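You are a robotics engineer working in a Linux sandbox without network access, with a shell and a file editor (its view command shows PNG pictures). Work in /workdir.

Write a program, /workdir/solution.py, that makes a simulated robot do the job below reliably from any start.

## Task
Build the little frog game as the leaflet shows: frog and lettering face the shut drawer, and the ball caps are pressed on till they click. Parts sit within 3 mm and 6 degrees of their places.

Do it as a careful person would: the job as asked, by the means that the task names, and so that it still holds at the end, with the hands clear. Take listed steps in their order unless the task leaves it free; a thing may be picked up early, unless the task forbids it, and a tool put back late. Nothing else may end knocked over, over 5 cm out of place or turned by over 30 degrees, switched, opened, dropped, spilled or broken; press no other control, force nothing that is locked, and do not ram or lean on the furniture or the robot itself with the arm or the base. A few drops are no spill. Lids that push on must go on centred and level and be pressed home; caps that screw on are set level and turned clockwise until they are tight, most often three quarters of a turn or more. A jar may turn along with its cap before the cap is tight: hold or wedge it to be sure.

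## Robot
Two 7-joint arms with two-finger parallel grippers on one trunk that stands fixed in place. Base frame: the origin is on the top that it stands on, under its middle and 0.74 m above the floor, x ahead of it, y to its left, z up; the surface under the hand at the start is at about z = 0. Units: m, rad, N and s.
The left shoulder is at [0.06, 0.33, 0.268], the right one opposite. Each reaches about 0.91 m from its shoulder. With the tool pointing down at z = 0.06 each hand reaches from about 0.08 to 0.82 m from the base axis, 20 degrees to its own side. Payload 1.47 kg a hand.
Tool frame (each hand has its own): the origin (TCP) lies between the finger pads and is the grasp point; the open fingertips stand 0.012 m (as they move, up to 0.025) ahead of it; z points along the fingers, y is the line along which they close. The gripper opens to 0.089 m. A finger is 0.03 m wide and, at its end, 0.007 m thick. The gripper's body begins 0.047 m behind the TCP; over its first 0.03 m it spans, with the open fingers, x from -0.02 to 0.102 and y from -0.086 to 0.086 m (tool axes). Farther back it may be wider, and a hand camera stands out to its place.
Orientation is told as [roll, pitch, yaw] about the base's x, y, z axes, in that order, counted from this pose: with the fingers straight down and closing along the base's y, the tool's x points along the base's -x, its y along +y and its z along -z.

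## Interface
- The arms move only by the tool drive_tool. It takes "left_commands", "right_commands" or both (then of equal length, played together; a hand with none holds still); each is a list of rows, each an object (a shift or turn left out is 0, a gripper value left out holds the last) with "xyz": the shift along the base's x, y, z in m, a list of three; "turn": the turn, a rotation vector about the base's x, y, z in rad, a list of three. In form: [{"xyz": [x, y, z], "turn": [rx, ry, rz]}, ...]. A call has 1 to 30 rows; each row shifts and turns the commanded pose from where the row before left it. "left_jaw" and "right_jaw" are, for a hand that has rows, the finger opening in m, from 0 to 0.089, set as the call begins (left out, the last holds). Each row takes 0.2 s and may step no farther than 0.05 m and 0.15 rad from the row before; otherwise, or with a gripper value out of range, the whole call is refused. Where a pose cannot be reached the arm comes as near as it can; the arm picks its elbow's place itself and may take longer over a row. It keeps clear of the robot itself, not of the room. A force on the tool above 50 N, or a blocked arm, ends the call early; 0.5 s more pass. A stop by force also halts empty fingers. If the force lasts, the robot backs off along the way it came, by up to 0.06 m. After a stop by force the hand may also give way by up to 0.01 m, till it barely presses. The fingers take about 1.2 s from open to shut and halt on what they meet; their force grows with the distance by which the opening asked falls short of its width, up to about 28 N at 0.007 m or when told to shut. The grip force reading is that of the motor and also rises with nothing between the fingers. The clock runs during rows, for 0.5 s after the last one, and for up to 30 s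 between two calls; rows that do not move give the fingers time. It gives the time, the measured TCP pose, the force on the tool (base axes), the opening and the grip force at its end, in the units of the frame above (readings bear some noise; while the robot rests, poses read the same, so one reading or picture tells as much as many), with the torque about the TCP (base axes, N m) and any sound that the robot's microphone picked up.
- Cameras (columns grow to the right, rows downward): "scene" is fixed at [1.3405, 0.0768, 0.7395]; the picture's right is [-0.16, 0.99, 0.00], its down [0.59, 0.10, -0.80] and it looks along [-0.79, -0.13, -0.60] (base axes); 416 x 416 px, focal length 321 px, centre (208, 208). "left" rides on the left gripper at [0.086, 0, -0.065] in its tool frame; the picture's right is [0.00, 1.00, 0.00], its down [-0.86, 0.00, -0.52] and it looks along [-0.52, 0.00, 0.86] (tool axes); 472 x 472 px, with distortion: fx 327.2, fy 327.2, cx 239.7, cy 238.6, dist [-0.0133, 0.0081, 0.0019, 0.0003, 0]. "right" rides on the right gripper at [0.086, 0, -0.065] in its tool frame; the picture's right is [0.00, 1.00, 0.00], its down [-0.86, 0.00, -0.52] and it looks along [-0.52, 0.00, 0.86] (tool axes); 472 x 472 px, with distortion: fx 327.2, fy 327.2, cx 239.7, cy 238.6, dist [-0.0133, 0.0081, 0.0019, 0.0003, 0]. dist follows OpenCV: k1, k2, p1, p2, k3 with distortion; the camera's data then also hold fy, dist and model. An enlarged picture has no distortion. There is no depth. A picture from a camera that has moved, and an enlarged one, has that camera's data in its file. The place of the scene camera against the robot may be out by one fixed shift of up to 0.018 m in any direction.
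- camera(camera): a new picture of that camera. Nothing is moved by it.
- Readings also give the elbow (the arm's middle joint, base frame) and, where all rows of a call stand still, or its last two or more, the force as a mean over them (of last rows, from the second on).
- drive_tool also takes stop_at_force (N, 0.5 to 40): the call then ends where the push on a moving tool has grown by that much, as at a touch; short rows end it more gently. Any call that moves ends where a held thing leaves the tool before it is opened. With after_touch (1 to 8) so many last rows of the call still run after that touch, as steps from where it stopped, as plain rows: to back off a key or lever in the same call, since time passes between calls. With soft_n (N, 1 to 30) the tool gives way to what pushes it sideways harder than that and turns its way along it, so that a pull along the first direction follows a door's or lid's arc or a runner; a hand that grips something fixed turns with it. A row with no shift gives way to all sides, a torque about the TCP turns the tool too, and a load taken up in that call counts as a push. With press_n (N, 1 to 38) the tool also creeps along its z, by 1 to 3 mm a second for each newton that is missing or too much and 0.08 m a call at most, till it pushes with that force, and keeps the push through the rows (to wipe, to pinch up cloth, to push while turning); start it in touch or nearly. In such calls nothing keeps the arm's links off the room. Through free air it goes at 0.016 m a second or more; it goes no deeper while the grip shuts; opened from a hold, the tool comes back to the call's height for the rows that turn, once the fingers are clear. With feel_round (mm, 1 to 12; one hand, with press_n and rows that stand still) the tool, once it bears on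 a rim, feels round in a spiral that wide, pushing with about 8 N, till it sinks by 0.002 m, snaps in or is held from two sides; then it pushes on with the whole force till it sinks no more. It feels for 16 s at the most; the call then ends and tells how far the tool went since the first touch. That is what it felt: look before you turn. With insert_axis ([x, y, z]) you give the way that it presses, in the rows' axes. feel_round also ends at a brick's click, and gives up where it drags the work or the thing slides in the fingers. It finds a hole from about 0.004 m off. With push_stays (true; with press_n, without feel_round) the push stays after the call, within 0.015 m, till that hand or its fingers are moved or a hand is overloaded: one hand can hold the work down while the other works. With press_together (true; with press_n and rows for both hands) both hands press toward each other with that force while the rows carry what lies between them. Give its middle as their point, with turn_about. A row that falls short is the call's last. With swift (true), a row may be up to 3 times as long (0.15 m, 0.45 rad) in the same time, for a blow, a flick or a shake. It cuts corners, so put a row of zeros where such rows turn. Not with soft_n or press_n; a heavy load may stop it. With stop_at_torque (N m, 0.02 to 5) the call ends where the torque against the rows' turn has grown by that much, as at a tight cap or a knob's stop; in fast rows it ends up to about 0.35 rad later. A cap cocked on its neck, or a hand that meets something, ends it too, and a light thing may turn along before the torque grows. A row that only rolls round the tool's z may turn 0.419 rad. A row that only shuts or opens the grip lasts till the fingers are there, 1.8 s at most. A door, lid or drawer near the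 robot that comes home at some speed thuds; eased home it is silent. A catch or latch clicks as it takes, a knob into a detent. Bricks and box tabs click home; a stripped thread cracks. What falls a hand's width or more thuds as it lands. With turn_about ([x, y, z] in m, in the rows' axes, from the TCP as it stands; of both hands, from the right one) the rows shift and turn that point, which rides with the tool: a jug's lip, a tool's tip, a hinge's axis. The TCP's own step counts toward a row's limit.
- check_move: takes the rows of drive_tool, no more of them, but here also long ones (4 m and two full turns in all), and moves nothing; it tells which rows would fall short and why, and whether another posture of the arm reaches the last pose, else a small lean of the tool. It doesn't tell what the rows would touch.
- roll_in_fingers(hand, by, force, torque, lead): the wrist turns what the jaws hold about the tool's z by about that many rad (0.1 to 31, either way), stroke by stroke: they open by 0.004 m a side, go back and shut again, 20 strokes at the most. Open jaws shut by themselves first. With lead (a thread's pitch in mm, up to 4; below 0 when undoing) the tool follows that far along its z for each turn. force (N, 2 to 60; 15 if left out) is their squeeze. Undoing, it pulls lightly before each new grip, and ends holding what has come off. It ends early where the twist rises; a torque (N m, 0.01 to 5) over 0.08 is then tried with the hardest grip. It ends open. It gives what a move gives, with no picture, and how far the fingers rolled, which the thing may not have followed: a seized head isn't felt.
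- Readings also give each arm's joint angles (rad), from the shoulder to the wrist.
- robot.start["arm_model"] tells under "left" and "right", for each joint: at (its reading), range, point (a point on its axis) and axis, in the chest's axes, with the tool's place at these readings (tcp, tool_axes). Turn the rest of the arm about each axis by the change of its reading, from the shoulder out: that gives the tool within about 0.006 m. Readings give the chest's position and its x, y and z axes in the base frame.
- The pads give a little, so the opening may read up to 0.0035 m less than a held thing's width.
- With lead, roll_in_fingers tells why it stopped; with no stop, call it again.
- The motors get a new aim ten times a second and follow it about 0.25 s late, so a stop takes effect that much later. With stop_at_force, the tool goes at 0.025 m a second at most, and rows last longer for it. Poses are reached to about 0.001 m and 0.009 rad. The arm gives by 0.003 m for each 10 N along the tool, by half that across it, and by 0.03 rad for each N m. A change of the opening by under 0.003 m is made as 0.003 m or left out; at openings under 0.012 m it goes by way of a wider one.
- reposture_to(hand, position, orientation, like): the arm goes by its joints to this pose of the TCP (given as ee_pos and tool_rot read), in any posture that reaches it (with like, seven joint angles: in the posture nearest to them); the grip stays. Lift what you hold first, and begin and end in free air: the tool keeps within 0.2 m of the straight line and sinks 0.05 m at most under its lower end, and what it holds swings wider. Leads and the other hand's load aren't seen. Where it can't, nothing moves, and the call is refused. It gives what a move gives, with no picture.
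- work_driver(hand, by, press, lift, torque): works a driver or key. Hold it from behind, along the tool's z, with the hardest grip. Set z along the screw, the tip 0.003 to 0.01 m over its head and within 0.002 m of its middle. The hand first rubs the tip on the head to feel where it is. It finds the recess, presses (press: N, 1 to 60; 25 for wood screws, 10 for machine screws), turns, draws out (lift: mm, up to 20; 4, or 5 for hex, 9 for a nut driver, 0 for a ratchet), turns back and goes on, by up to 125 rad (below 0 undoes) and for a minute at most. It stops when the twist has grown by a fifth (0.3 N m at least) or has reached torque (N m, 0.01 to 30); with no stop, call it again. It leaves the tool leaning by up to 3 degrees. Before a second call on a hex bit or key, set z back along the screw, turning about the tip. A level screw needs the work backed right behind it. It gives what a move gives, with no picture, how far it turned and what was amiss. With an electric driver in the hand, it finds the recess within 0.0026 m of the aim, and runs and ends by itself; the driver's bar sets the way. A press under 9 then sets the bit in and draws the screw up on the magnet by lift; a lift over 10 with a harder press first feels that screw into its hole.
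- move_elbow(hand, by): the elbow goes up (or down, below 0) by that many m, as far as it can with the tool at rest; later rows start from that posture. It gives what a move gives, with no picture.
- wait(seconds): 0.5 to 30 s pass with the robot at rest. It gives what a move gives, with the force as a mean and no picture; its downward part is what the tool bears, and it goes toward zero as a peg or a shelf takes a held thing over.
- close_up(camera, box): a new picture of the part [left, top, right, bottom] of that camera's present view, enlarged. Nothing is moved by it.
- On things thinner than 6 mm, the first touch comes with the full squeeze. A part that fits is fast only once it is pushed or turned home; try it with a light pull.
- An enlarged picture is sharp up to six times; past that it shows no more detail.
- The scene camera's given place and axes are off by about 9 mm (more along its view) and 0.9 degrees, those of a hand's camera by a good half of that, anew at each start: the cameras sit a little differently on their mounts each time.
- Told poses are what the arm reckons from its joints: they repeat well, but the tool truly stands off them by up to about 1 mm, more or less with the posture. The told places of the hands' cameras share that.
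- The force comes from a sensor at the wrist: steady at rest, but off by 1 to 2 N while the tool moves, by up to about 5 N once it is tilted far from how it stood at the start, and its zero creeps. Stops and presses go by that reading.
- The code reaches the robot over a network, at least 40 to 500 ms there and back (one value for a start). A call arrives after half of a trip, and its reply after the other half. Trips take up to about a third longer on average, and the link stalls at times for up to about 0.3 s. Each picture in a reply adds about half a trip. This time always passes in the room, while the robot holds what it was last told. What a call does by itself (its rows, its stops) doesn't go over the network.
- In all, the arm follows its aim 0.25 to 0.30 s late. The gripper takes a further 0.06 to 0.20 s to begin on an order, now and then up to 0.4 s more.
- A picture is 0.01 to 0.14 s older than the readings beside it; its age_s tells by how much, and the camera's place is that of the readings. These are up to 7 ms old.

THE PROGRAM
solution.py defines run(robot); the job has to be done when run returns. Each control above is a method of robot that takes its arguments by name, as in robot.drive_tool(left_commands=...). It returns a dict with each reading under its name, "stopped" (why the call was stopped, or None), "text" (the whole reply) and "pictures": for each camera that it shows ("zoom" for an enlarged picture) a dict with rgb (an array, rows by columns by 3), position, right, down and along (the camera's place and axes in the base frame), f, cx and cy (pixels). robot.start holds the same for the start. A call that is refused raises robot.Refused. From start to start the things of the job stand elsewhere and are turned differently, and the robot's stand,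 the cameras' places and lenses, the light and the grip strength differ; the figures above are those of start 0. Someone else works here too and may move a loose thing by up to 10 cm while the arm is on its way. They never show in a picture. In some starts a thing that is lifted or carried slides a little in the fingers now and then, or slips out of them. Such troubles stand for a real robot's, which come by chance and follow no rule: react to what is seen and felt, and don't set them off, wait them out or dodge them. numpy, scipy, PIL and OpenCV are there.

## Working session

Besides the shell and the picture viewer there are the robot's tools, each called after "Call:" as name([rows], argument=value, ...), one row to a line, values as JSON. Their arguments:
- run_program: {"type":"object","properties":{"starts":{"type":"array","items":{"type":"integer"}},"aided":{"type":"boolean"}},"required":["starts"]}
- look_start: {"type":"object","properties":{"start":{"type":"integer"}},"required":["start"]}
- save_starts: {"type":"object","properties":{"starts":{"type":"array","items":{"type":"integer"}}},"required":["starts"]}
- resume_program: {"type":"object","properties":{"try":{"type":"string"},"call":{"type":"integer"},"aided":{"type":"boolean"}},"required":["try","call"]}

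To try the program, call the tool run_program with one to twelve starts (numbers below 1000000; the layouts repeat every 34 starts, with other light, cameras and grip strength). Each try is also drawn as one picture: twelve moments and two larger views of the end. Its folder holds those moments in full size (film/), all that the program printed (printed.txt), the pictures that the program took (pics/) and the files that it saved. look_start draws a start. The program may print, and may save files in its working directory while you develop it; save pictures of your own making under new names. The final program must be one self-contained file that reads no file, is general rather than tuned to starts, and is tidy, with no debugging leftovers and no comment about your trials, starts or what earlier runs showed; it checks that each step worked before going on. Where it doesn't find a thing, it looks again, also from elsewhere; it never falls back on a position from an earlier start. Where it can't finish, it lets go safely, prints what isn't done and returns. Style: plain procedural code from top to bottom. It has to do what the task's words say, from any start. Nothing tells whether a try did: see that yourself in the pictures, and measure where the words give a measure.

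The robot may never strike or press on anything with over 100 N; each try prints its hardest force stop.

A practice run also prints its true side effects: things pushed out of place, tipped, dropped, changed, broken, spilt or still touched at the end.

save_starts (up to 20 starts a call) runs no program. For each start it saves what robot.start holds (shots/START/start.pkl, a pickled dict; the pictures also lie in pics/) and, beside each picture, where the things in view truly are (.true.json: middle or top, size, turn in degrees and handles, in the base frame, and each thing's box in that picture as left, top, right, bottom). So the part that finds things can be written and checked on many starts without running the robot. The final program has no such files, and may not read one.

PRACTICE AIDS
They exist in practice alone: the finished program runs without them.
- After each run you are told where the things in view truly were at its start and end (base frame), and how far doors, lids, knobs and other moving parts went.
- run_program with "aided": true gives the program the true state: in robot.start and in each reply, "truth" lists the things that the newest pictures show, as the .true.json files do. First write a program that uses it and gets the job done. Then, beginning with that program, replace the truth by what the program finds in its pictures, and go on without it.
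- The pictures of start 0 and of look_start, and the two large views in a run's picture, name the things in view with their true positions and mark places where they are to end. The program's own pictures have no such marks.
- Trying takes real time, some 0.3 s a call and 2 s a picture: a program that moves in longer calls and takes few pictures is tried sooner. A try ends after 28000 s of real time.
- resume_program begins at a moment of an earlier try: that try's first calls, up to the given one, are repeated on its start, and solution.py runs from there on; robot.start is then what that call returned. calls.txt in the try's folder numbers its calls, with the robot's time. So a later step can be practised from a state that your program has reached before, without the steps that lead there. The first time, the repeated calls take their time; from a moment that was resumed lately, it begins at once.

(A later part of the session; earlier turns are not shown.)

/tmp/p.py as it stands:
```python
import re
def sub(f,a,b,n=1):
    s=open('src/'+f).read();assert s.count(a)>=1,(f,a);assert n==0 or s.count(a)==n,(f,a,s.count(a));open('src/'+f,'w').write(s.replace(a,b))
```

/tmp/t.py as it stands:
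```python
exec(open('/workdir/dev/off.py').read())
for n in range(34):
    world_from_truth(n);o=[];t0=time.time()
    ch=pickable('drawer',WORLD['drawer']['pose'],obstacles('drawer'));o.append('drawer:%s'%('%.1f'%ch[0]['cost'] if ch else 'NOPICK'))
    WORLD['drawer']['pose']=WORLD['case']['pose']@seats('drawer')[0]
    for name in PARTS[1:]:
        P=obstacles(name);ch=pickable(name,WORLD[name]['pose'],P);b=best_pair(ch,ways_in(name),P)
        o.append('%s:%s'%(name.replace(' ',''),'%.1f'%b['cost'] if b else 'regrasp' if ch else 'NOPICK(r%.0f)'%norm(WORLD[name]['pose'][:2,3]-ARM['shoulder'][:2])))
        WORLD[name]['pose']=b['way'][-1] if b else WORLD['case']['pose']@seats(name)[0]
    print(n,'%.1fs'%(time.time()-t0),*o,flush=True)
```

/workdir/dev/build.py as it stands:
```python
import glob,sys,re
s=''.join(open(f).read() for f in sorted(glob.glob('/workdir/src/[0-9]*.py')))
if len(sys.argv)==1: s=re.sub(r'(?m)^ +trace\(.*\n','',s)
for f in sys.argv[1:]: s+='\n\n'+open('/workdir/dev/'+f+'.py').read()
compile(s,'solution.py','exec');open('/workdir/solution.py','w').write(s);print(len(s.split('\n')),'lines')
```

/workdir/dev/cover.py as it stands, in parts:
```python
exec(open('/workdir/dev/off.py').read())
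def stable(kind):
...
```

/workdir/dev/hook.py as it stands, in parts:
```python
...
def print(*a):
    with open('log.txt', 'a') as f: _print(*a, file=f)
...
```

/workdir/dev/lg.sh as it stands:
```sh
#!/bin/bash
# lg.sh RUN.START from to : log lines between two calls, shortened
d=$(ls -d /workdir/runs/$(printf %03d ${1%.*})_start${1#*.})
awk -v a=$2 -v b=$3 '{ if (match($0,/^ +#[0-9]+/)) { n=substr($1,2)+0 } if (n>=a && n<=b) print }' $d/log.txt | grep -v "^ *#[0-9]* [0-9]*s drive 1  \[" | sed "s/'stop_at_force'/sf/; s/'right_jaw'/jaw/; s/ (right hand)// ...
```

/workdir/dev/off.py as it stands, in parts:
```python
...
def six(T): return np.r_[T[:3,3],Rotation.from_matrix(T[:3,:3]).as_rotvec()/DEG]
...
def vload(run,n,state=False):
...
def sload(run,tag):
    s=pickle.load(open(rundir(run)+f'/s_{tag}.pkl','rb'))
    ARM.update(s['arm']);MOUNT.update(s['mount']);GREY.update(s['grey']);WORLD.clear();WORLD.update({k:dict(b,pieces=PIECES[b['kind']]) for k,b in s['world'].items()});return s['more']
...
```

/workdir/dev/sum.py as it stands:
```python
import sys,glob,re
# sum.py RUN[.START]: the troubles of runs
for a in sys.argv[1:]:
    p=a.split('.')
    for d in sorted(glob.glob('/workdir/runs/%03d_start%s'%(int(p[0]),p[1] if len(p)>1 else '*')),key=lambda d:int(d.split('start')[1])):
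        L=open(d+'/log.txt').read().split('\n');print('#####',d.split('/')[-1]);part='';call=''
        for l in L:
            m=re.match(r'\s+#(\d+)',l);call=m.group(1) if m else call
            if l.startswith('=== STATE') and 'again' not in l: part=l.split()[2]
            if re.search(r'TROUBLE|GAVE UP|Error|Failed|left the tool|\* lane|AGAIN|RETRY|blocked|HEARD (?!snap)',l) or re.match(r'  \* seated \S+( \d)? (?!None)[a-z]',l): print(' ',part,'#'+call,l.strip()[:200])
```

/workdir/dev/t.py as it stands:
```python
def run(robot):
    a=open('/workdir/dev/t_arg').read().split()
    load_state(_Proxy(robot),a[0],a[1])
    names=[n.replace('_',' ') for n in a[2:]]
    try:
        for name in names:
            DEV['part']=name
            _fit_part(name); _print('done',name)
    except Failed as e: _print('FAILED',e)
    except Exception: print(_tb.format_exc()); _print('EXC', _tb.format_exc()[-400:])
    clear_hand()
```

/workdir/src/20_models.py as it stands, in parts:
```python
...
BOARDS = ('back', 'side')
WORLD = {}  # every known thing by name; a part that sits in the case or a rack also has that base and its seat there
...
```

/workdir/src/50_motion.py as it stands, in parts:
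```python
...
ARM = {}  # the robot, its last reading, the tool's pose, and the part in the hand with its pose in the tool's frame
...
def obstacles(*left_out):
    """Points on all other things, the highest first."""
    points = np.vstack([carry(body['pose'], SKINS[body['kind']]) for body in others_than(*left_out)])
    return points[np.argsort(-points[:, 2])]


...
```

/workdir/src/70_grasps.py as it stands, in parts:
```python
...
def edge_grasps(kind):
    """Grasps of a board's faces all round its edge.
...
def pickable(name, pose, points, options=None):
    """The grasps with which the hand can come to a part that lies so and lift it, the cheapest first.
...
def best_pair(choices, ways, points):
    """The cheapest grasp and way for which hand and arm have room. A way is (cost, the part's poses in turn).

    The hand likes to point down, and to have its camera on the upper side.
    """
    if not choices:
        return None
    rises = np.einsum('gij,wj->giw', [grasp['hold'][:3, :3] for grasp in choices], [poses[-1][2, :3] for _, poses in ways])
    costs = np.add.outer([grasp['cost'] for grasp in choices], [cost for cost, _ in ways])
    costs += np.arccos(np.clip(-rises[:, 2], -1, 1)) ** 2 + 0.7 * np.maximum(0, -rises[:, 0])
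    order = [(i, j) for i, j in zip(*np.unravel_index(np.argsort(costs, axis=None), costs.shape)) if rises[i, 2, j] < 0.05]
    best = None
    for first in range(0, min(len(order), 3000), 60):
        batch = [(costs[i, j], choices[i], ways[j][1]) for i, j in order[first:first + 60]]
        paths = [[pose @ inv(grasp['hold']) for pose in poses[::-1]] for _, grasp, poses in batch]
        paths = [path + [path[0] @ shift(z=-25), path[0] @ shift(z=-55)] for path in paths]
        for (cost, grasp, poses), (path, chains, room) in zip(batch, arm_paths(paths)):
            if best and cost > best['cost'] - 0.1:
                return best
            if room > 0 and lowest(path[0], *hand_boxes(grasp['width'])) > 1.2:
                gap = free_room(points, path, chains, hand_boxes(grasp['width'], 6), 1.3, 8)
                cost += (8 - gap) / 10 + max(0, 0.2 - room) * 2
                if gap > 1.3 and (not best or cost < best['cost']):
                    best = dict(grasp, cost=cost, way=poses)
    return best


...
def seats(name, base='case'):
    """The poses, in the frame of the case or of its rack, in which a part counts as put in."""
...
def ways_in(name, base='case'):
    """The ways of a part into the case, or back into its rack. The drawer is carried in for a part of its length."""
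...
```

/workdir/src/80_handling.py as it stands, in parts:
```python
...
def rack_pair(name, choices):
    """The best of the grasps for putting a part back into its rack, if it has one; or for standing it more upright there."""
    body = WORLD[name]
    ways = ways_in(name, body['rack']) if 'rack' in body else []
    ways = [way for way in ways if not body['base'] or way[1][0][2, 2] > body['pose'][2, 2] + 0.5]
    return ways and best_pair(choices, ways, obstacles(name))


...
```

```bash
cd /workdir; dev/lg.sh 39.204 0 999 view | head -120
```

```text
 * grasp back 2.31 [-88.3 10.3 106.6 150.2 -22.5 16.5] 33.18 True
 #205 538s drive 8 {jaw: np.float64(0.0332)} [304.6 143.6 258.8] F [1.5 -1.3 -1.3] w 33.1 j [0.5 -2. ] 
 #206 539s move_ 0 {'hand': 'right', 'by': 0.3} [304.4 143.5 259.3] F [1.5 -1.1 -1.3] w 33.1 j [0.2 -2.1] 
 #207 546s drive 4 {sf: 10, jaw: np.float64(0.0332)} [305.3 144.6 100.9] F [1.4 -1.1 -1.2] w 33.1 j [0.3 -1.9] 
 * confirm back 0.92 [0.2 0.1 0.5 0.4 -0.1 -0.1]
 #209 550s drive 3 {sf: 5} [324.8 103.9 47.8] F [1.8 -1. -1.4] w 33.1 j [0.2 -1.9] 
 #210 552s drive 2 {jaw: 0.0} [325.1 103.2 48.3] F [3.4 -1.2 1.5] w 16.3 j [0.2 -1.9] 
 #212 560s drive 4 {sf: 15} [325.3 104.2 192.8] F [1.8 -1. -2.6] w 6.0 j [0.2 -2. ] 
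 #213 567s drive 30 [404.7 -7.8 410.2] F [1.1 -0.1 -2.3] w 6.0 j [-0.1 0.4] 
 #214 571s drive 19 [415.9 -94.1 416.4] F [0.8 0.2 -1.5] w 6.0 j [-0.3 2.7] 
 #215 576s drive 3 {sf: 10} [416.2 -94.2 319.4] F [0.7 0.3 -1.6] w 6.0 j [-0.3 2.7] 
 * hold 2 0.93 [-0.8 -0.4 2.6 -0.2 1.7 -0. ]
 #218 585s drive 30 [236.2 3.6 416.7] F [1. 0.2 -1.2] w 6.0 j [-0.4 -0.5] 
 #219 586s drive 5 [201.4 10.9 416.6] F [0.8 0.6 -1.2] w 6.0 j [-0.5 -1.1] 
 #220 588s move_ 0 {'hand': 'right', 'by': 0.3} [201.6 10.8 417.1] F [0.9 0.7 -1.2] w 6.0 j [-0.3 -1.2] 
 #221 599s drive 7 {sf: 10} [201.6 9.4 146.3] F [0.9 0.7 -1.1] w 6.0 j [-0.3 -1.4] 
 * refit board rack right 0.95 142 [1.4 0.1 0.1 -0. 0. 0.1]
 * refit board rack scene 0.95 227 [0.3 0.1 -0. 0. 0. -0. ]
 * hold 2 0.88 [0.2 -0.2 -0.1 -0.1 0. -0.1]
 #224 603s drive 15 {sf: 5} [201.9 11.9 133.2] F [2.1 -1. -0.6] w 6.0 j [-0.3 -1.4] stopped in row 10: FORCE
 * follow [0.3 -1.3 16.7 0.1 -0.3 -0.2]
 #226 605s drive 1 {sf: 20} [199.5 11.5 147.3] F [0.9 0.7 -1.3] w 6.0 j [-0.3 -1.3] 
 #227 613s drive 30 [358.7 -49.4 413.7] F [0.9 0.2 -1.6] w 6.0 j [-0.1 1.5] 
 #228 616s drive 10 [416.6 -94.1 412.6] F [1.1 -0.1 -1.2] w 6.0 j [-0.1 2.6] 
 #229 621s drive 3 {sf: 10} [416.2 -93.5 317.8] F [0.9 0.3 -1.3] w 6.0 j [-0.1 2.7] 
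 * hold 2 0.93 [0.2 -0.3 0.5 -0.2 0.3 -0.1]
 #232 630s drive 30 [234.6 4.1 416.3] F [0.9 0.7 -1.2] w 6.0 j [-0.2 -0.6] 
 #233 631s drive 5 [200.7 11.5 416.5] F [1. 0.7 -1.1] w 6.0 j [-0.3 -1.2] 
 #234 632s move_ 0 {'hand': 'right', 'by': 0.3} [200.7 11.5 416.2] F [1.1 0.6 -1.1] w 6.0 j [-0.3 -1.2] 
 #235 644s drive 7 {sf: 10} [201. 10.6 148.3] F [0.9 0.7 -0.6] w 6.0 j [-0.3 -1.4] 
 * refit board rack right 0.94 141 [0.1 0.1 0.1 -0. 0. -0. ]
 * refit board rack scene 0.94 227 [0.2 0.1 -0. 0. 0. -0. ]
 * hold 2 0.86 [0.5 -0.3 -0.4 -0.1 -0.2 -0.1]
 #238 648s drive 15 {sf: 5} [201.5 10.8 131.4] F [0.8 0.8 -1.4] w 6.0 j [-0.3 -1.4] stopped in row 10: FORCE
 * follow [0.5 -1. 15.1 -0. -0.4 -0.5]
 #240 650s drive 2 {sf: 20} [200. 10.7 147. ] F [1. 0.6 -1.2] w 6.0 j [-0.3 -1.4] 
 #242 653s drive 1 {sf: 10} [200.8 11.2 146.5] F [1. 0.7 -1.3] w 6.0 j [-0.3 -1.4] 
 * refit board rack right 0.95 143 [0. -0. 0.1 -0. 0. 0. ]
 * refit board rack scene 0.95 227 [0.3 0.1 -0. -0. 0. -0. ]
 * hold 2 0.86 [-0.3 -0.2 0.2 0.1 0.4 -0.1]
 #245 658s drive 14 {sf: 5} [202.4 10. 117.8] F [0.8 0.4 0.2] w 6.0 j [-0.3 -1.4] stopped in row 14: FORCE
 * follow [-0.4 -0.1 0.4 0.1 0.1 0. ]
 #246 659s drive 2 {jaw: 0.014} [202.4 10. 117.8] F [0.9 0.3 -0.1] w 13.9 j [-0.3 -1.4] 
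 #248 663s drive 4 {sf: 15} [208.4 2.8 172.3] F [1. 0.6 -0.4] w 13.9 j [-0.3 -1.3] 
 * grasp back -0.0 [0. 0. 116.7 -180. -0. 0. ] 20 None
 #249 666s drive 4 {jaw: 0.02} [136.4 76.1 239.4] F [1. 0.1 -0.3] w 19.9 j [-0. -1.] 
 #250 669s drive 2 {sf: 10, jaw: 0.02} [136. 74.3 190.4] F [0.9 0.1 -0.2] w 19.9 j [-0. -1.] 
 * refit board rack right 0.65 234 [-1. -0.2 0.2 -0.1 -0. -0. ]
 * confirm back 0.09 [-0. -0.9 0. 0. 0. 0.3]
 * AGAIN back
=== STATE again251 call 251
 #252 674s drive 17 {jaw: 0.089} [222.9 104.1 310.6] F [1. 0. -0.5] w 88.8 j [0.1 0.9] 
 #255 677s drive 9 {jaw: 0.089} [182. 26.5 310.3] F [0.9 0.1 -0.5] w 88.8 j [0.1 1.9] 
 #257 681s drive 16 {jaw: 0.089} [120.5 171.2 310.2] F [0.9 0. -0.5] w 88.8 j [0.2 0. ] 
 * AGAIN examined [110. 80. 57.1] 0.72 0.88
 * AGAIN found back [137.5 71.4 4.8 -7. 2.7 -44.8] moved [-0. -2.1]
 * grasp back 0.02 [0. 0. 116.7 -180. -0. 0. ] 20 None
 #260 691s drive 18 {jaw: 0.02} [153.5 90.1 233.8] F [1.4 0.3 -0.3] w 19.9 j [0.1 2.1] 
 #261 694s drive 1 {sf: 10, jaw: 0.02} [154.3 89.4 189. ] F [1. 0.3 -0.4] w 19.9 j [0.1 2.1] 
 * confirm back 0.94 [-0.1 0.1 0. -0. 0. -0.1]
 #263 698s drive 3 {sf: 5} [147.4 83.6 120.4] F [1.1 0.2 -0.4] w 19.9 j [0.2 2.1] 
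 #264 700s drive 2 {jaw: 0.0} [147.2 83.4 120.4] F [0.5 -0.3 -0.4] w 6.0 j [0.2 2.1] 
 #266 702s drive 1 {sf: 15} [147. 84.1 145.8] F [1.4 0.3 -1.6] w 6.0 j [0.2 2.1] 
 #267 706s drive 15 [355. -16.2 330.8] F [0.9 0. -1.2] w 6.0 j [-0.2 0.2] 
 #268 708s drive 1 {sf: 10} [355.6 -16.3 296.5] F [1. 0. -1.3] w 6.0 j [-0.2 0.2] 
 * refit case right 0.88 130 [-0.2 0.3 0.2 0. 0. 0. ]
 * refit case scene 0.93 128 [-0.1 0.1 0. 0. 0. 0. ]
 * hold 2 0.96 [-0.3 -0.1 0.2 0.1 -0.3 -0.1]
 #271 716s drive 30 {sf: 5} [354.5 -15.6 221.9] F [0.8 0.1 -1. ] w 6.0 j [-0.2 0.2] 
 #272 721s drive 20 {sf: 5} [354.7 -15.6 175.1] F [1. -0.1 -0.2] w 6.0 j [-0.2 0.2] stopped in row 20: FORCE
 * follow [0.3 -0.1 0.2 -0.3 -0.1 0.3]
 #273 723s drive 2 {jaw: 0.014} [354.7 -15.6 175. ] F [1. 0. -0.3] w 13.9 j [-0.2 0.2] 
 #275 727s drive 4 {sf: 15} [353.9 -16.1 230.6] F [0.9 0. -0.3] w 13.9 j [-0.2 0.2] 
 * refit case right 0.84 147 [0. 0. -0. 0. -0. 0.1]
 * seat back 1 0.94 97 [-0. -0.3 -0. 0. 0. 0.2]
 #277 729s drive 3 [354.2 -16.1 324.8] F [0.8 0.2 -0.5] w 13.9 j [-0.2 0.2] 
```

View /workdir/runs/039_start204/film.png

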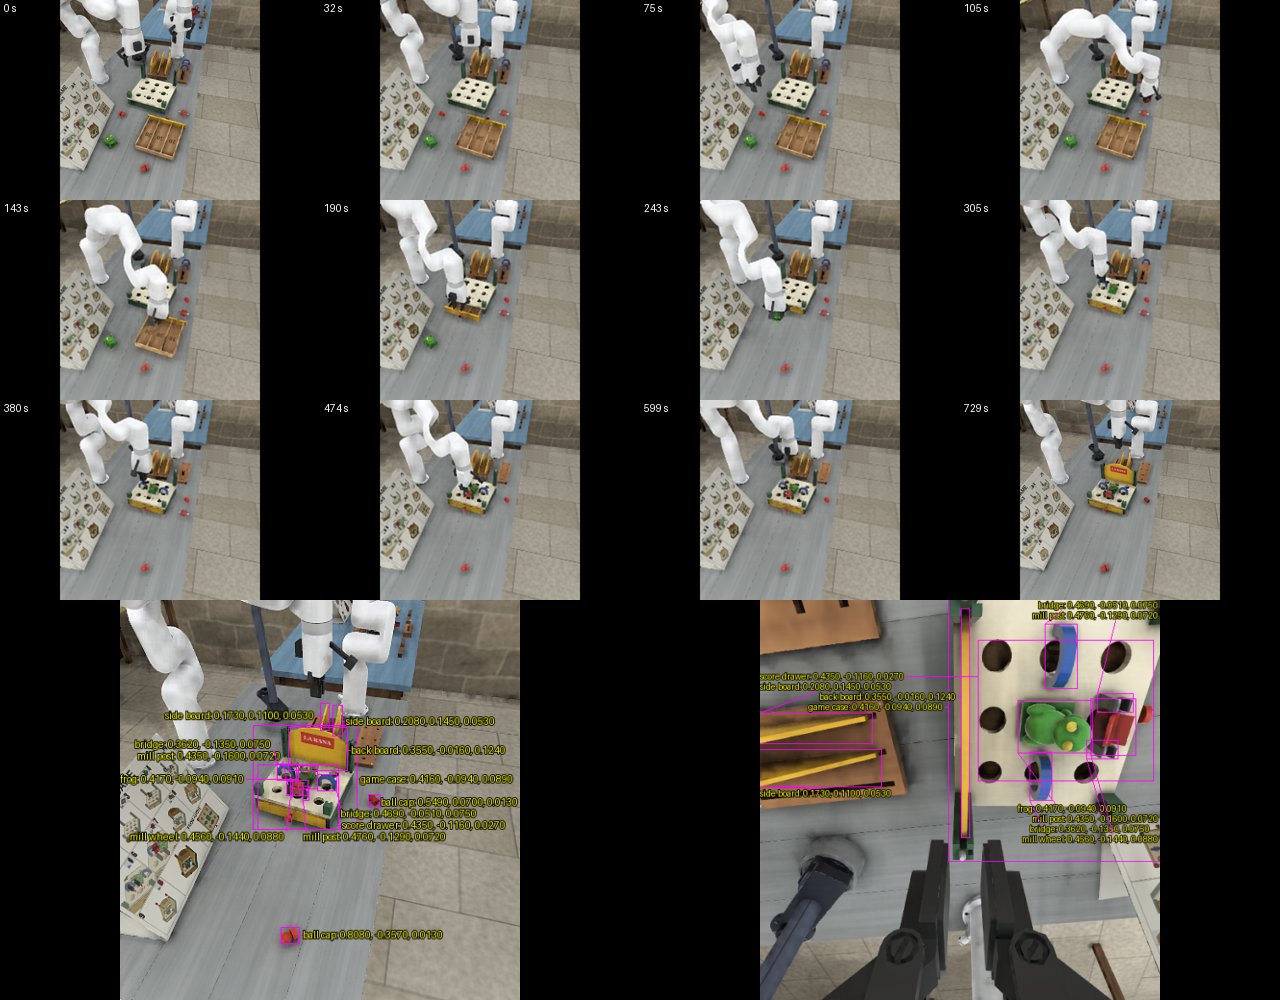

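```bash
cd /workdir; echo "38.200 fallen_side2 side_1 side_2" > dev/t_arg; python dev/build.py hook full t; grep -n "STATE fallen" runs/038_start200/log.txt
```

```text
2166 lines
305:=== STATE fallen_back call 211
347:=== STATE fallen_side1 call 240
389:=== STATE fallen_side2 call 269
```

Call:
resume_program(try="038_start200", call=269, aided=true)

```text
start 200: the program ran to its end; ended at 826 s after 59 calls; force stops 0; side effects: rana side0 was dropped, not set down; rana side1 was dropped, not set down; rana back was dropped, not set down; picture: runs/040_start200/film.png
truly, at the start (base frame, m): game case middle [0.445, -0.088, 0.089], turned -150.0 degrees; back board middle [0.103, 0.039, 0.07], turned 135.0 degrees; side board middle [0.138, 0.074, 0.053], turned 135.0 degrees; side board middle [0.173, 0.11, 0.053], turned 135.0 degrees; frog middle [0.423, -0.347, 0.033], turned 135.0 degrees; mill post middle [0.332, 0.127, 0.03], turned 135.0 degrees; bridge middle [0.247, 0.212, 0.033], turned -135.0 degrees; mill post middle [0.297, 0.163, 0.03], turned 135.0 degrees; bridge middle [0.194, 0.265, 0.033], turned -135.0 degrees; mill wheel middle [0.519, -0.406, 0.015], turned 35.0 degrees; score drawer middle [0.669, -0.294, 0.019], turned 131.0 degrees; ball cap middle [0.652, -0.535, 0.013], turned -145.0 degrees; ball cap middle [0.572, -0.527, 0.013], turned -156.0 degrees; leaflet middle [0.391, -0.574, 0.133], turned 131.0 degrees
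truly, at the end (base frame, m): game case middle [0.427, -0.107, 0.089], turned 155.0 degrees; back board middle [0.334, -0.284, 0.003], turned -170.0 degrees; side board middle [0.138, 0.073, 0.097], turned -135.0 degrees; side board middle [0.295, -0.005, 0.033], turned -110.0 degrees; frog middle [0.427, -0.107, 0.091], turned 156.0 degrees; mill post middle [0.478, -0.06, 0.072], turned 155.0 degrees; bridge middle [0.488, -0.137, 0.075], turned -25.0 degrees; bridge middle [0.365, -0.081, 0.075], turned 155.0 degrees; mill wheel middle [0.455, -0.049, 0.088], turned 155.0 degrees; score drawer middle [0.438, -0.081, 0.027], turned 155.0 degrees; ball cap middle [0.652, -0.535, 0.013], turned -145.0 degrees; ball cap middle [0.572, -0.527, 0.013], turned -156.0 degrees
FAILED there is no way to move the side 1
```

```bash
cd /workdir; python dev/sum.py 40
```

```text
##### 040_start200
   #274 * AGAIN side 1
   #284 * AGAIN examined [400.  50.  35.] 0.9 0.97
   #284 * AGAIN found side 1 [369.4  14.3 101.3 123.5  50.2  43. ] moved [ 0.3 -4.2]
   #327 * TROUBLE there is no way to move the side 1
   #327 * TROUBLE there is no way to move the side 1
   #327 * TROUBLE there is no way to move the side 1
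   #327 * TROUBLE there is no way to move the side 1
   #327 * TROUBLE there is no way to move the side 1
   #327 * TROUBLE there is no way to move the side 1
   #327 * TROUBLE there is no way to move the side 1
   #327 * TROUBLE there is no way to move the side 1
   #327 * TROUBLE there is no way to move the side 1
   #327 * TROUBLE there is no way to move the side 1
   #327 * TROUBLE there is no way to move the side 1
   #327 * TROUBLE there is no way to move the side 1
```

```bash
cd /workdir; dev/lg.sh 40.200 0 999 "view\|TROUBLE" | head -120
```

```text
 * grasp side 1 4.32 [83. 4.1 0.3 18. 0. 0. ] 27.65 True
 #270 635s drive 21 {jaw: np.float64(0.0277)} [382.9 103.6 256.7] F [0.7 0.3 -0.7] w 28.0 j [0.6 0.6] 
 #271 636s move_ 0 {'hand': 'right', 'by': 0.3} [382.4 103.4 256.6] F [0.7 0.2 -0.7] w 28.0 j [0.6 0.6] 
 #272 640s drive 3 {sf: 10, jaw: np.float64(0.0277)} [383. 102.4 172.4] F [1. 0.2 -0.6] w 28.0 j [0.6 0.8] 
 #273 641s move_ 0 {'hand': 'right', 'by': 0.3} [382.6 102.3 173.5] F [0.9 0.4 -0.9] w 28.0 j [0.2 0.7] 
 * confirm side 1 0.17 [-0.2 0.2 0.2 -0.1 -0.7 0.6]
 * AGAIN side 1
=== STATE again274 call 274
 #275 645s drive 14 {jaw: 0.089} [489.9 -10.5 310.8] F [0.4 -0.6 -0.6] w 88.8 j [0.1 0.9] 
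 #278 648s drive 9 {jaw: 0.089} [427.6 -34.2 308.4] F [-0.1 -0.6 -0.5] w 88.8 j [0.1 1.9] 
 #280 652s drive 17 {jaw: 0.089} [459. 118. 310.1] F [0.4 -0.7 -0.4] w 88.8 j [0.3 0.1] 
 #282 656s drive 17 {jaw: 0.089} [310.3 69.6 311. ] F [0.3 -0.6 -0.2] w 88.8 j [0.5 -1.9] 
 * AGAIN examined [400. 50. 35.] 0.9 0.97
 * AGAIN found side 1 [369.4 14.3 101.3 123.5 50.2 43. ] moved [0.3 -4.2]
 * grasp side 1 4.22 [61.4 4.7 0.6 -37.7 -26.9 169.9] 28.85 True
 #285 671s drive 13 {jaw: np.float64(0.0289)} [389.5 93.6 253.7] F [0.5 -0.4 -0.6] w 28.8 j [0.5 -2.6] 
 #286 672s move_ 0 {'hand': 'right', 'by': 0.3} [390. 93.1 253.2] F [0.4 -0.4 -0.8] w 28.8 j [0.2 -2.6] 
 #287 676s drive 2 {sf: 10, jaw: np.float64(0.0289)} [389.9 93.7 178.1] F [0.4 -0.2 -0.6] w 28.8 j [0.2 -2.5] 
 * confirm side 1 0.92 [-0.7 0.5 0.4 0. -0. 0.1]
 #289 680s drive 3 {sf: 5} [408.5 58.4 120.3] F [0. -0.2 -0.7] w 28.8 j [0.2 -2.5] 
 #290 681s drive 2 {jaw: 0.0} [411. 57.7 124.7] F [2.9 -1.2 6.7] w 9.2 j [0.2 -2.5] 
 #293 688s drive 3 {sf: 15} [408.2 57.7 221.4] F [0.5 -0.1 -1.2] w 5.9 j [0.2 -2.6] 
 #294 694s drive 30 [419.6 -45.2 307.7] F [-0.2 -0.4 -1. ] w 5.9 j [-0.1 0.6] 
 #295 698s drive 16 [426.4 -104.8 308.9] F [0. -0.6 -1.5] w 5.9 j [-0.2 2.5] 
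 #296 700s drive 1 {sf: 10} [426.7 -106.5 266.2] F [0. -0.5 -1.1] w 5.9 j [-0.2 2.5] 
 * hold 2 0.94 [-2.5 0.2 -5.9 -0.2 3.4 -0. ]
 #299 704s drive 10 [117.6 94.5 304.2] F [0. -0.6 -1.2] w 5.9 j [0.2 2.2] 
 #300 712s drive 5 {sf: 10} [118.8 96. 120.2] F [0. -0.4 -1.2] w 5.9 j [0.2 2.2] 
 * refit board rack right 0.97 183 [0.6 0.3 0.4 -0. -0.1 0. ]
 * refit board rack scene 0.97 173 [3.7 0.5 0. 0. 0. 0. ]
 * hold 2 0.93 [0.3 0.2 0.5 0. -0.2 -0.1]
 #303 716s drive 15 {sf: 5} [116.4 96.1 95.1] F [-1. 0.9 -0.8] w 5.9 j [0.2 2.2] stopped in row 15: FORCE
 * follow [2.7 0. -4.1 0. 0.1 -0.2]
 #304 718s drive 2 {jaw: 0.014} [117.1 95. 94.8] F [0. -0.5 -0.7] w 14.0 j [0.2 2.2] 
 #306 721s drive 4 {sf: 15} [117.7 94.5 150.5] F [-0.1 -0.7 -0.9] w 14.0 j [0.2 2.2] 
 * grasp side 1 6.05 [38.3 4.5 0.8 16.8 49.6 7.9] 28.64 True
 #307 736s drive 30 {jaw: np.float64(0.0286)} [177.3 55.9 248.6] F [-0.3 -0.8 0.7] w 28.8 j [-0.1 -1.2] 
 #308 738s drive 7 {jaw: np.float64(0.0286)} [191.3 47.3 250.6] F [-0.2 -0.6 1. ] w 28.8 j [-0.1 -2.1] 
 #309 745s drive 4 {sf: 10, jaw: np.float64(0.0286)} [190.8 47.2 100.3] F [-0.1 -0.8 1.3] w 28.8 j [-0.2 -2.5] 
 * refit board rack right 0.78 138 [3.9 -1.5 0.3 0.1 -0. -0. ]
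 * confirm side 1 0.89 [-0.1 0.6 -0. -0.1 -0. 0.3]
 #311 749s drive 3 {sf: 5} [133.7 88.6 82.1] F [-0.1 -0.9 1.4] w 28.8 j [-0.1 -2.5] 
 #312 750s drive 2 {jaw: 0.0} [136.3 90.3 82.5] F [1.7 3.3 1.2] w 10.4 j [-0.1 -2.5] 
 #314 758s drive 4 {sf: 15} [134.2 88.9 243.3] F [0.1 -0.5 0.6] w 5.9 j [-0. -2.1] 
 #315 765s drive 30 [348.7 -48.3 327.5] F [-0.3 -0.5 -1. ] w 5.9 j [0. 1.5] 
 #316 767s drive 9 [425.9 -106.9 322.2] F [-0.1 -0.4 -1.5] w 5.9 j [0.1 2.5] 
 #317 770s drive 2 {sf: 10} [427.3 -107. 276.8] F [-0.1 -0.5 -1.4] w 5.9 j [0.1 2.5] 
 * hold 2 0.91 [-1.1 0.3 5. 0.3 -0.4 0.1]
 #320 775s drive 18 [176.7 37.8 320.5] F [0. -0.5 -0.4] w 5.9 j [0.1 1.4] 
 #321 785s drive 6 {sf: 10} [177. 38.6 92.6] F [-0.1 -0.4 -0.1] w 5.9 j [0.1 0.9] 
 * refit board rack right 0.97 189 [-2.2 1.2 0.8 -0. -0. -0. ]
 * refit board rack scene 0.95 127 [2.1 0.5 0. -0. -0. 0. ]
 * hold 2 0.82 [-0.4 0.2 0. 0.1 -0.1 -0. ]
 #324 789s drive 15 {sf: 5} [176.9 35.1 62.1] F [-0.3 -1.3 3.6] w 5.9 j [0.1 0.8] 
 * follow [0.7 0.6 -0.1 -0.3 0.2 0.1]
 #325 791s drive 2 {jaw: 0.014} [177.3 35.3 60.8] F [-0.1 -0.5 0.5] w 14.0 j [0.1 0.8] 
 #327 794s drive 4 {sf: 15} [201.6 10.5 103.2] F [0.1 -0.7 0.1] w 14.0 j [0.1 0.9] 
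 #328 826s drive 6 [201.7 9.8 329.8] F [0.2 -0.7 0.2] w 14.0 j [0. 1.4] 
```

View /workdir/runs/040_start200/film.png

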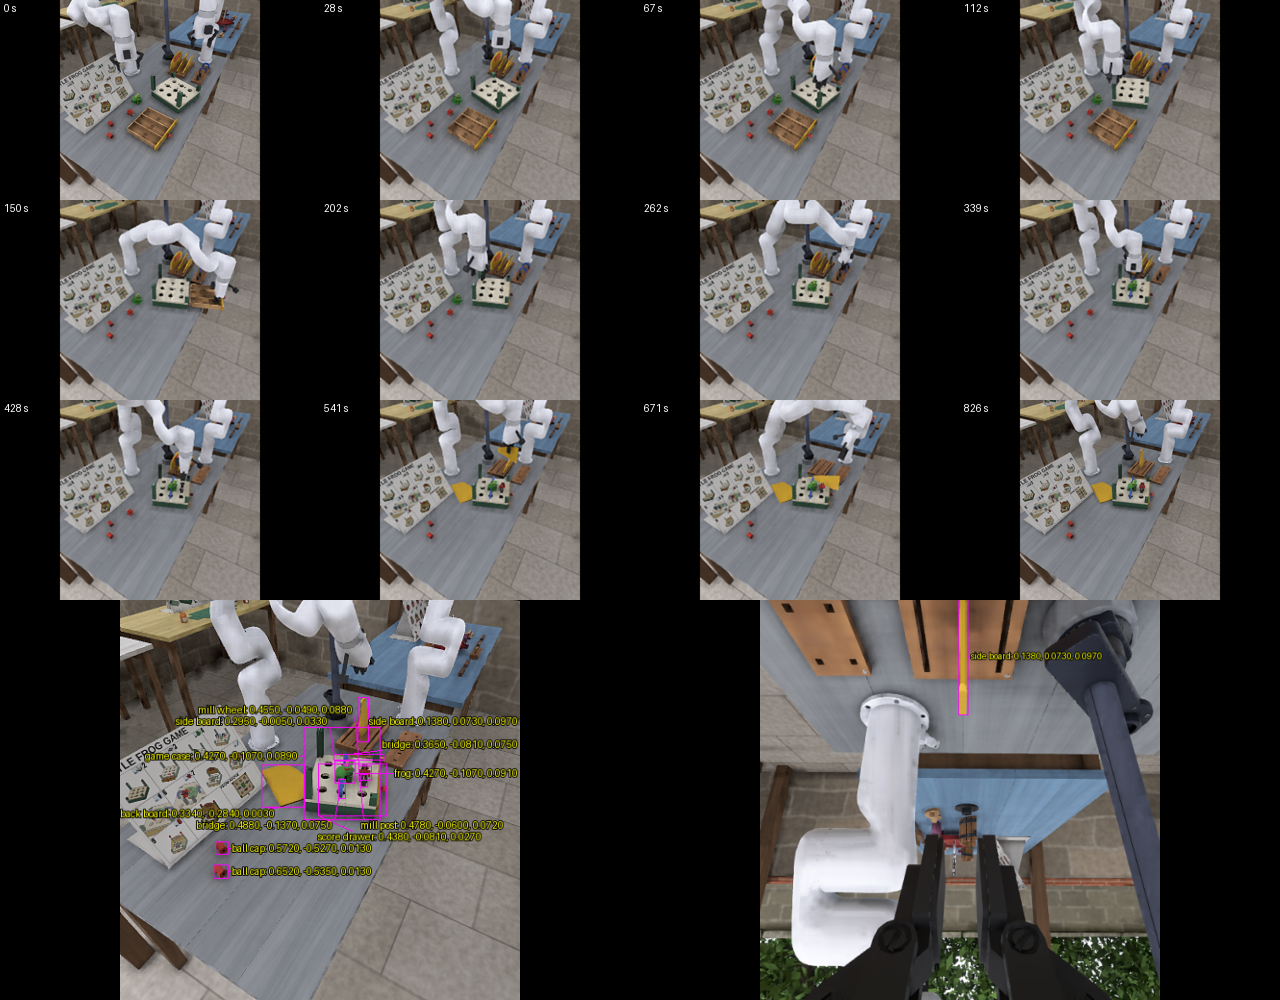

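```bash
cd /workdir; cat > /tmp/s2.py <<'EOF'
exec(open('/workdir/dev/off.py').read())
def trace(*a): pass
sload('40.200','again274')
import glob
n=max(int(f[-7:-4]) for f in glob.glob('runs/040_start200/v_*.pkl'))
vload('40.200',n,True)
name='side 1';b=WORLD[name];ARM['held']=None
b['pose']=ARM['tool']@ARM['hold'];print(six(inv(WORLD['board rack']['pose'])@b['pose']))
for k,seat in enumerate(seats(name,'board rack')):
    b.update(base='board rack',seat=seat,pose=WORLD['board rack']['pose']@seat)
    t=time.time();pts=obstacles(name)
    ch=pickable(name,b['pose'],pts,edge_grasps('side'));p=rack_pair(name,ch)
    g=best_pair(ch,ways_in(name),pts)
    print(k,six(seat),len(ch),'rack',p and (round(p['cost'],1),p['way'][0][2,2].round(1)),'direct',g and round(g['cost'],1),round(time.time()-t),flush=True)
    if k in(2,3): print(sorted(set((tuple((b['pose']@c['tool'])[:3,2].round(1))) for c in ch if not c['swings'])))
EOF
python /tmp/s2.py
```

```text
[-46.81  -2.13 126.58   0.29  89.86   0.37]
0 [0. 0. 4. 0. 0. 0.] 380 rack [] direct 0.8 6
1 [  0.   0.   4.   0.   0. 180.] 428 rack [] direct 0.8 6
2 [-49.   0.  97.   0.  90.   0.] 423 rack None direct None 5
[(np.float64(-0.7), np.float64(0.7), np.float64(-0.3)), (np.float64(-0.6), np.float64(0.6), np.float64(-0.5)), (np.float64(-0.6), np.float64(0.6), np.float64(-0.4)), (np.float64(-0.5), np.float64(0.5), np.float64(-0.8)), (np.float64(-0.5), np.float64(0.5), np.float64(-0.7)), (np.float64(-0.4), np.float64(0.4), np.float64(-0.8)), (np.float64(-0.2), np.float64(0.2), np.float64(-0.9)), (np.float64(-0.1), np.float64(0.1), np.float64(-1.0)), (np.float64(0.1), np.float64(-0.1), np.float64(-1.0)), (np.float64(0.2), np.float64(-0.2), np.float64(-1.0))]
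3 [  49.     -0.     97.   -127.28    0.    127.28] 507 rack (np.float64(2.0), np.float64(1.0)) direct 2.0 4
[(np.float64(-0.7), np.float64(0.7), np.float64(-0.4)), (np.float64(-0.7), np.float64(0.7), np.float64(-0.2)), (np.float64(-0.6), np.float64(0.6), np.float64(-0.6)), (np.float64(-0.5), np.float64(0.5), np.float64(-0.8)), (np.float64(-0.5), np.float64(0.5), np.float64(-0.7)), (np.float64(-0.4), np.float64(0.4), np.float64(-0.9)), (np.float64(-0.2), np.float64(0.2), np.float64(-1.0)), (np.float64(-0.1), np.float64(0.1), np.float64(-1.0))]
4 [  24.7     0.     67.57   -0.   -157.3    -0.  ] 373 rack None direct None 6
5 [-24.7    0.    67.57 176.48  -0.    35.42] 388 rack (np.float64(5.9), np.float64(0.0)) direct None 7
```

```bash
cd /workdir; python - <<'EOF'
exec(open('/tmp/p.py').read())
sub('80_handling.py','''    """The best of the grasps for putting a part back into its rack, if it has one; or for standing it more upright there."""
    body = WORLD[name]
    ways = ways_in(name, body['rack']) if 'rack' in body else []
    ways = [way for way in ways if not body['base'] or way[1][0][2, 2] > body['pose'][2, 2] + 0.5]
    return ways and best_pair(choices, ways, obstacles(name))
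''','''    """The best of the grasps for putting a part back into its rack, if it has one.

    A board that stands there already is stood more upright, or else turned round.
    """
    body, points = WORLD[name], obstacles(name)
    ways = ways_in(name, body['rack']) if 'rack' in body else []
    rises = [poses[0][2, 2] - body['pose'][2, 2] if body['base'] else 1 for _, poses in ways]
    better = [way for way, rise in zip(ways, rises) if rise > 0.5]
    about = [way for way, rise in zip(ways, rises) if abs(rise) < 0.2 and way[1][0][:3, 1] @ body['pose'][:3, 1] < 0]
    return best_pair(choices, better, points) or best_pair(choices, about if body['kind'] in BOARDS else [], points)
''')
sub('70_grasps.py','''    if not choices:
        return None
    rises''','''    if not choices or not ways:
        return None
    rises''')
EOF
python dev/sum.py 34 35 36 37 2>/dev/null | grep -v "lane\|examined" | cut -c1-150
```

```text
##### 034_start13
  frog #75 * AGAIN frog
  frog #88 * AGAIN found frog [ 525.4 -527.2   -0.9    0.2   -0.1    0. ] moved [-45.6  38.1]
  cap2 #397 #397 911s drive 2 {'right_jaw': 0.03} [460.   13.5 183.1] F [-2.1 -5.   0.4] w 30.0 j [-0.1  2.4]   HEARD thud
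  cap2 #400 * TROUBLE the cap 2 slipped from the fingers
  cap2 #403 #403 918s drive 22  [458.5  -0.5 249.2] F [-2.1 -4.1  0. ] w 0.0 j [-0.   2.3] stopped in row 3 (right hand): the held thing left the tool
  cap2 #403 * TROUBLE the hand was stopped in row 3 (right hand): the held thing left the tool; the commanded pose is now the measured one
  cap2 #405 * AGAIN cap 2
  cap2 #424 * AGAIN found cap 2 [399.5  10.4  12.8  11.7 -91.8  17.1] moved [-65.   18.9]
##### 034_start14
  drawer #28 * AGAIN case
  drawer #31 * AGAIN found case [457.5 -75.3   0.2   0.    0.  -61.7] moved [66.3 72. ]
  cap1 #301 #301 827s drive 30  [ 638.6 -342.1   91.8] F [-0.3 -0.3  0.2] w 0.0 j [-0.1  2.7] stopped in row 11 (right hand): the held thing left the 
  cap1 #301 * TROUBLE the hand was stopped in row 11 (right hand): the held thing left the tool; the commanded pose is now the measured one
  cap1 #303 * AGAIN cap 1
  cap1 #315 * AGAIN found cap 1 [ 696.7 -363.9   12.2   21.7  -88.4   20.2] moved [ 38.9 -28.8]
  cap2 #366 * AGAIN bridge 2
  bridge2 #450 * AGAIN bridge 2
  bridge2 #533 * AGAIN bridge 2
##### 034_start16
  drawer #30 * AGAIN frog
  drawer #43 * AGAIN found frog [429.4  92.7  -0.4  -0.2  -0.2 127.6] moved [-43.8  50.1]
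  drawer #85 #85 285s drive 27 {'stop_at_force': 22} [404.   21.9 163.1] F [ 0.4  0.2 -0.2] w 0.0 j [ 0.2 -0.2] stopped in row 27 (right hand): the he
##### 034_start17
##### 034_start18
  drawer #56 * AGAIN case
  drawer #59 * AGAIN found case [486.6   9.6   0.1   0.   -0.  114.6] moved [47.6 74. ]
  drawer #77 * AGAIN case
  drawer #80 * AGAIN found case [493.7 -13.8   0.1   0.   -0.  112. ] moved [58.3 54.1]
  drawer #112 * AGAIN case
  drawer #115 * AGAIN found case [478.1 -25.5   0.1   0.    0.  104.6] moved [44.3 46.8]
  drawer #146 * AGAIN case
  drawer #149 * AGAIN found case [478.8 -35.8   0.1   0.    0.   99. ] moved [42.6 37.9]
  drawer #166 * AGAIN case
  drawer #169 * AGAIN found case [472.  -44.8   0.1   0.    0.   94.9] moved [32.1 22.2]
  cap2 #473 * TROUBLE the cap 2 slipped from the fingers
  cap2 #475 * AGAIN cap 2
  cap2 #487 * AGAIN found cap 2 [357.7  74.1  13.3 -42.2 -82.4 -32.9] moved [ 3.8 -0.4]
##### 034_start19
  drawer #66 #66 180s drive 15  [ 690.6 -129.9   84.9] F [ 0.   0.1 -0.7] w 0.0 j [0.2 0.4] stopped in row 15 (right hand): the held thing left the to
  drawer #66 * TROUBLE the hand was stopped in row 15 (right hand): the held thing left the tool; the commanded pose is now the measured one
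  drawer #68 * AGAIN cap 2
  drawer #81 * AGAIN found cap 2 [ 654.2 -131.6   11.6  123.5  -15.3  123.2] moved [-53.1  -1.7]
  cap2 #325 * TROUBLE there is no free way for the hand
  cap2 #325 * TROUBLE there is no free way for the hand
  cap2 #325 * TROUBLE there is no free way for the hand
  cap2 #325 * TROUBLE there is no free way for the hand
  cap2 #325 * TROUBLE there is no free way for the hand
  cap2 #325 * TROUBLE there is no free way for the hand
  cap2 #325 * TROUBLE there is no free way for the hand
  cap2 #325 * TROUBLE there is no free way for the hand
  cap2 #325 * TROUBLE there is no free way for the hand
  cap2 #325 * TROUBLE there is no free way for the hand
  cap2 #325 * TROUBLE there is no free way for the hand
  cap2 #325 * TROUBLE there is no free way for the hand
  cap2 #326 * GAVE UP cap 2 there is no free way for the hand [(array([ 672., -136.,   13.]), -101.0, 90), (array([ 271., -160.,  186.]), 162.0, 0)]
##### 034_start20
  drawer #62 #62 175s drive 10 {'stop_at_force': 22} [411.1 -19.4 160. ] F [-0.1  0.1  0.2] w 0.0 j [0.2 0.3] stopped in row 8 (right hand): the held 
  drawer #67 * AGAIN case
  drawer #70 * AGAIN found case [ 507.6 -106.3    0.2   -0.     0.    10. ] moved [-35.2 -42.5]
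##### 034_start21
##### 035_start13
##### 036_start56
  drawer #68 * AGAIN drawer
  drawer #71 * AGAIN found drawer [ 765.  -176.7    0.     0.    -0.   142.2] moved [-5.9 53.7]
##### 036_start57
  wheel #183 * AGAIN wheel
  wheel #194 * AGAIN found wheel [ 632.  -333.1   13.6   -0.1   -0.1  156.6] moved [36.8 58.2]
##### 036_start58
  drawer #37 #37 93s drive 1 {'stop_at_force': 15} [ 625.7 -277.    61.2] F [ 0.  -0.2 -0.2] w 0.0 j [-0.4  2.2] stopped in row 1 (right hand): the he
  drawer #37 * TROUBLE the drawer slipped from the fingers
  drawer #39 * AGAIN drawer
  drawer #42 * AGAIN found drawer [ 633.7 -323.3    0.1   -0.     0.   -39. ] moved [ 0.6 -1.9]
##### 036_start59
  cap2 #326 #326 780s drive 30  [ 484.1 -369.6  218.3] F [ 0.3 -0.6 -0.3] w 0.0 j [-0.2  0.5] stopped in row 7 (right hand): the held thing left the t
  cap2 #326 * TROUBLE the hand was stopped in row 7 (right hand): the held thing left the tool; the commanded pose is now the measured one
  cap2 #328 * AGAIN cap 2
  cap2 #338 * AGAIN found cap 2 [ 480.6 -399.9   12.4  -29.   -88.3  -34.3] moved [ 21.7 -42. ]
##### 036_start60
##### 036_start61
  frog #65 * AGAIN frog
  frog #76 * AGAIN found frog [ 335.4 -217.3   -0.1   -0.1    0.   -70.3] moved [-12.3  64. ]
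  bridge1 #100 #100 244s drive 12  [358.8 160.  161.4] F [ 0.3 -0.2 -0.3] w 0.0 j [0.1 0.3] stopped in row 5 (right hand): the held thing left the too
  bridge1 #100 * TROUBLE the hand was stopped in row 5 (right hand): the held thing left the tool; the commanded pose is now the measured one
  bridge1 #102 * AGAIN bridge 1
  bridge1 #112 * AGAIN found bridge 1 [ 251.2  177.    45.3 -158.   -63.3  -28.7] moved [-106.6   16.2]
  bridge1 #147 * TROUBLE the bridge 1 could not be gripped
  bridge1 #174 * AGAIN bridge 1
  bridge1 #184 * AGAIN found bridge 1 [ 623.5 -265.7   44.5    9.1 -168.7    1. ] moved [41.6  4.8]
  bridge1 #204 * AGAIN bridge 1
  bridge1 #214 * AGAIN found bridge 1 [ 576.1 -283.9    6.    41.7  100.9  100.9] moved [-0.7 -0.7]
  post1 #255 #255 813s drive 20  [443.   65.3 146.6] F [ 0.5  0.2 -0.2] w 0.0 j [-0.1  0.6] stopped in row 9 (right hand): the held thing left the too
  post1 #255 * TROUBLE the hand was stopped in row 9 (right hand): the held thing left the tool; the commanded pose is now the measured one
  post1 #257 * AGAIN post 1
  post1 #389 * TROUBLE the post 1 was not found again
  post1 #389 * AGAIN post 1
  post1 #400 * AGAIN found post 1 [295.1  70.1   5.5  59.2 -71.1   4.4] moved [-147.1    4.1]
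  post1 #400 * TROUBLE there is no way to move the post 1
  post1 #400 * TROUBLE there is no way to move the post 1
  post1 #400 * TROUBLE there is no way to move the post 1
  post1 #400 * TROUBLE there is no way to move the post 1
  post1 #400 * TROUBLE there is no way to move the post 1
  post1 #400 * TROUBLE there is no way to move the post 1
  post1 #400 * TROUBLE there is no way to move the post 1
  post1 #400 * TROUBLE there is no way to move the post 1
  post1 #400 * TROUBLE there is no way to move the post 1
  post1 #400 * TROUBLE there is no way to move the post 1
  post1 #401 * GAVE UP post 1 there is no way to move the post 1 [(array([399.,  74.,   6.]), 28.0, 90), (array([332., 198.,  30.]), 135.0, 0)]
##### 036_start62
  side2 #234 #234 613s drive 14  [349.9  71.8 279.5] F [-0.1  0.4 -0.1] w 0.0 j [ 0.2 -1.7] stopped in row 10 (right hand): the held thing left the to
  side2 #234 * TROUBLE the hand was stopped in row 10 (right hand): the held thing left the tool; the commanded pose is now the measured one
  side2 #236 * AGAIN side 2
  side2 #246 * AGAIN found side 2 [263.8  66.7   0.1  32.8  79.8 114.5] moved [-102.    6.]
  side2 #246 * TROUBLE there is no way to move the side 2
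  side2 #246 * TROUBLE there is no way to move the side 2
  side2 #246 * TROUBLE there is no way to move the side 2
  side2 #246 * TROUBLE there is no way to move the side 2
  side2 #246 * TROUBLE there is no way to move the side 2
  side2 #246 * TROUBLE there is no way to move the side 2
  side2 #246 * TROUBLE there is no way to move the side 2
  side2 #246 * TROUBLE there is no way to move the side 2
  side2 #246 * TROUBLE there is no way to move the side 2
  side2 #246 * TROUBLE there is no way to move the side 2
  side2 #246 * TROUBLE there is no way to move the side 2
  side2 #247 * GAVE UP side 2 there is no way to move the side 2 [(array([ 437., -206.,  107.]), 162.0, 0), (array([298., 100.,  18.]), 135.0, 71)]
##### 036_start63
##### 036_start64
##### 036_start65
  cap1 #226 * AGAIN cap 1
  cap1 #236 * AGAIN found cap 1 [ 613.9 -318.6   12.8    3.2  -91.    -1.6] moved [-34.8  67.8]
##### 036_start66
  drawer #29 * AGAIN frog
  drawer #41 * AGAIN found frog [ 285.6 -260.8   -0.8    0.    -0.2  129.6] moved [-67.6 -73.9]
##### 036_start67
```

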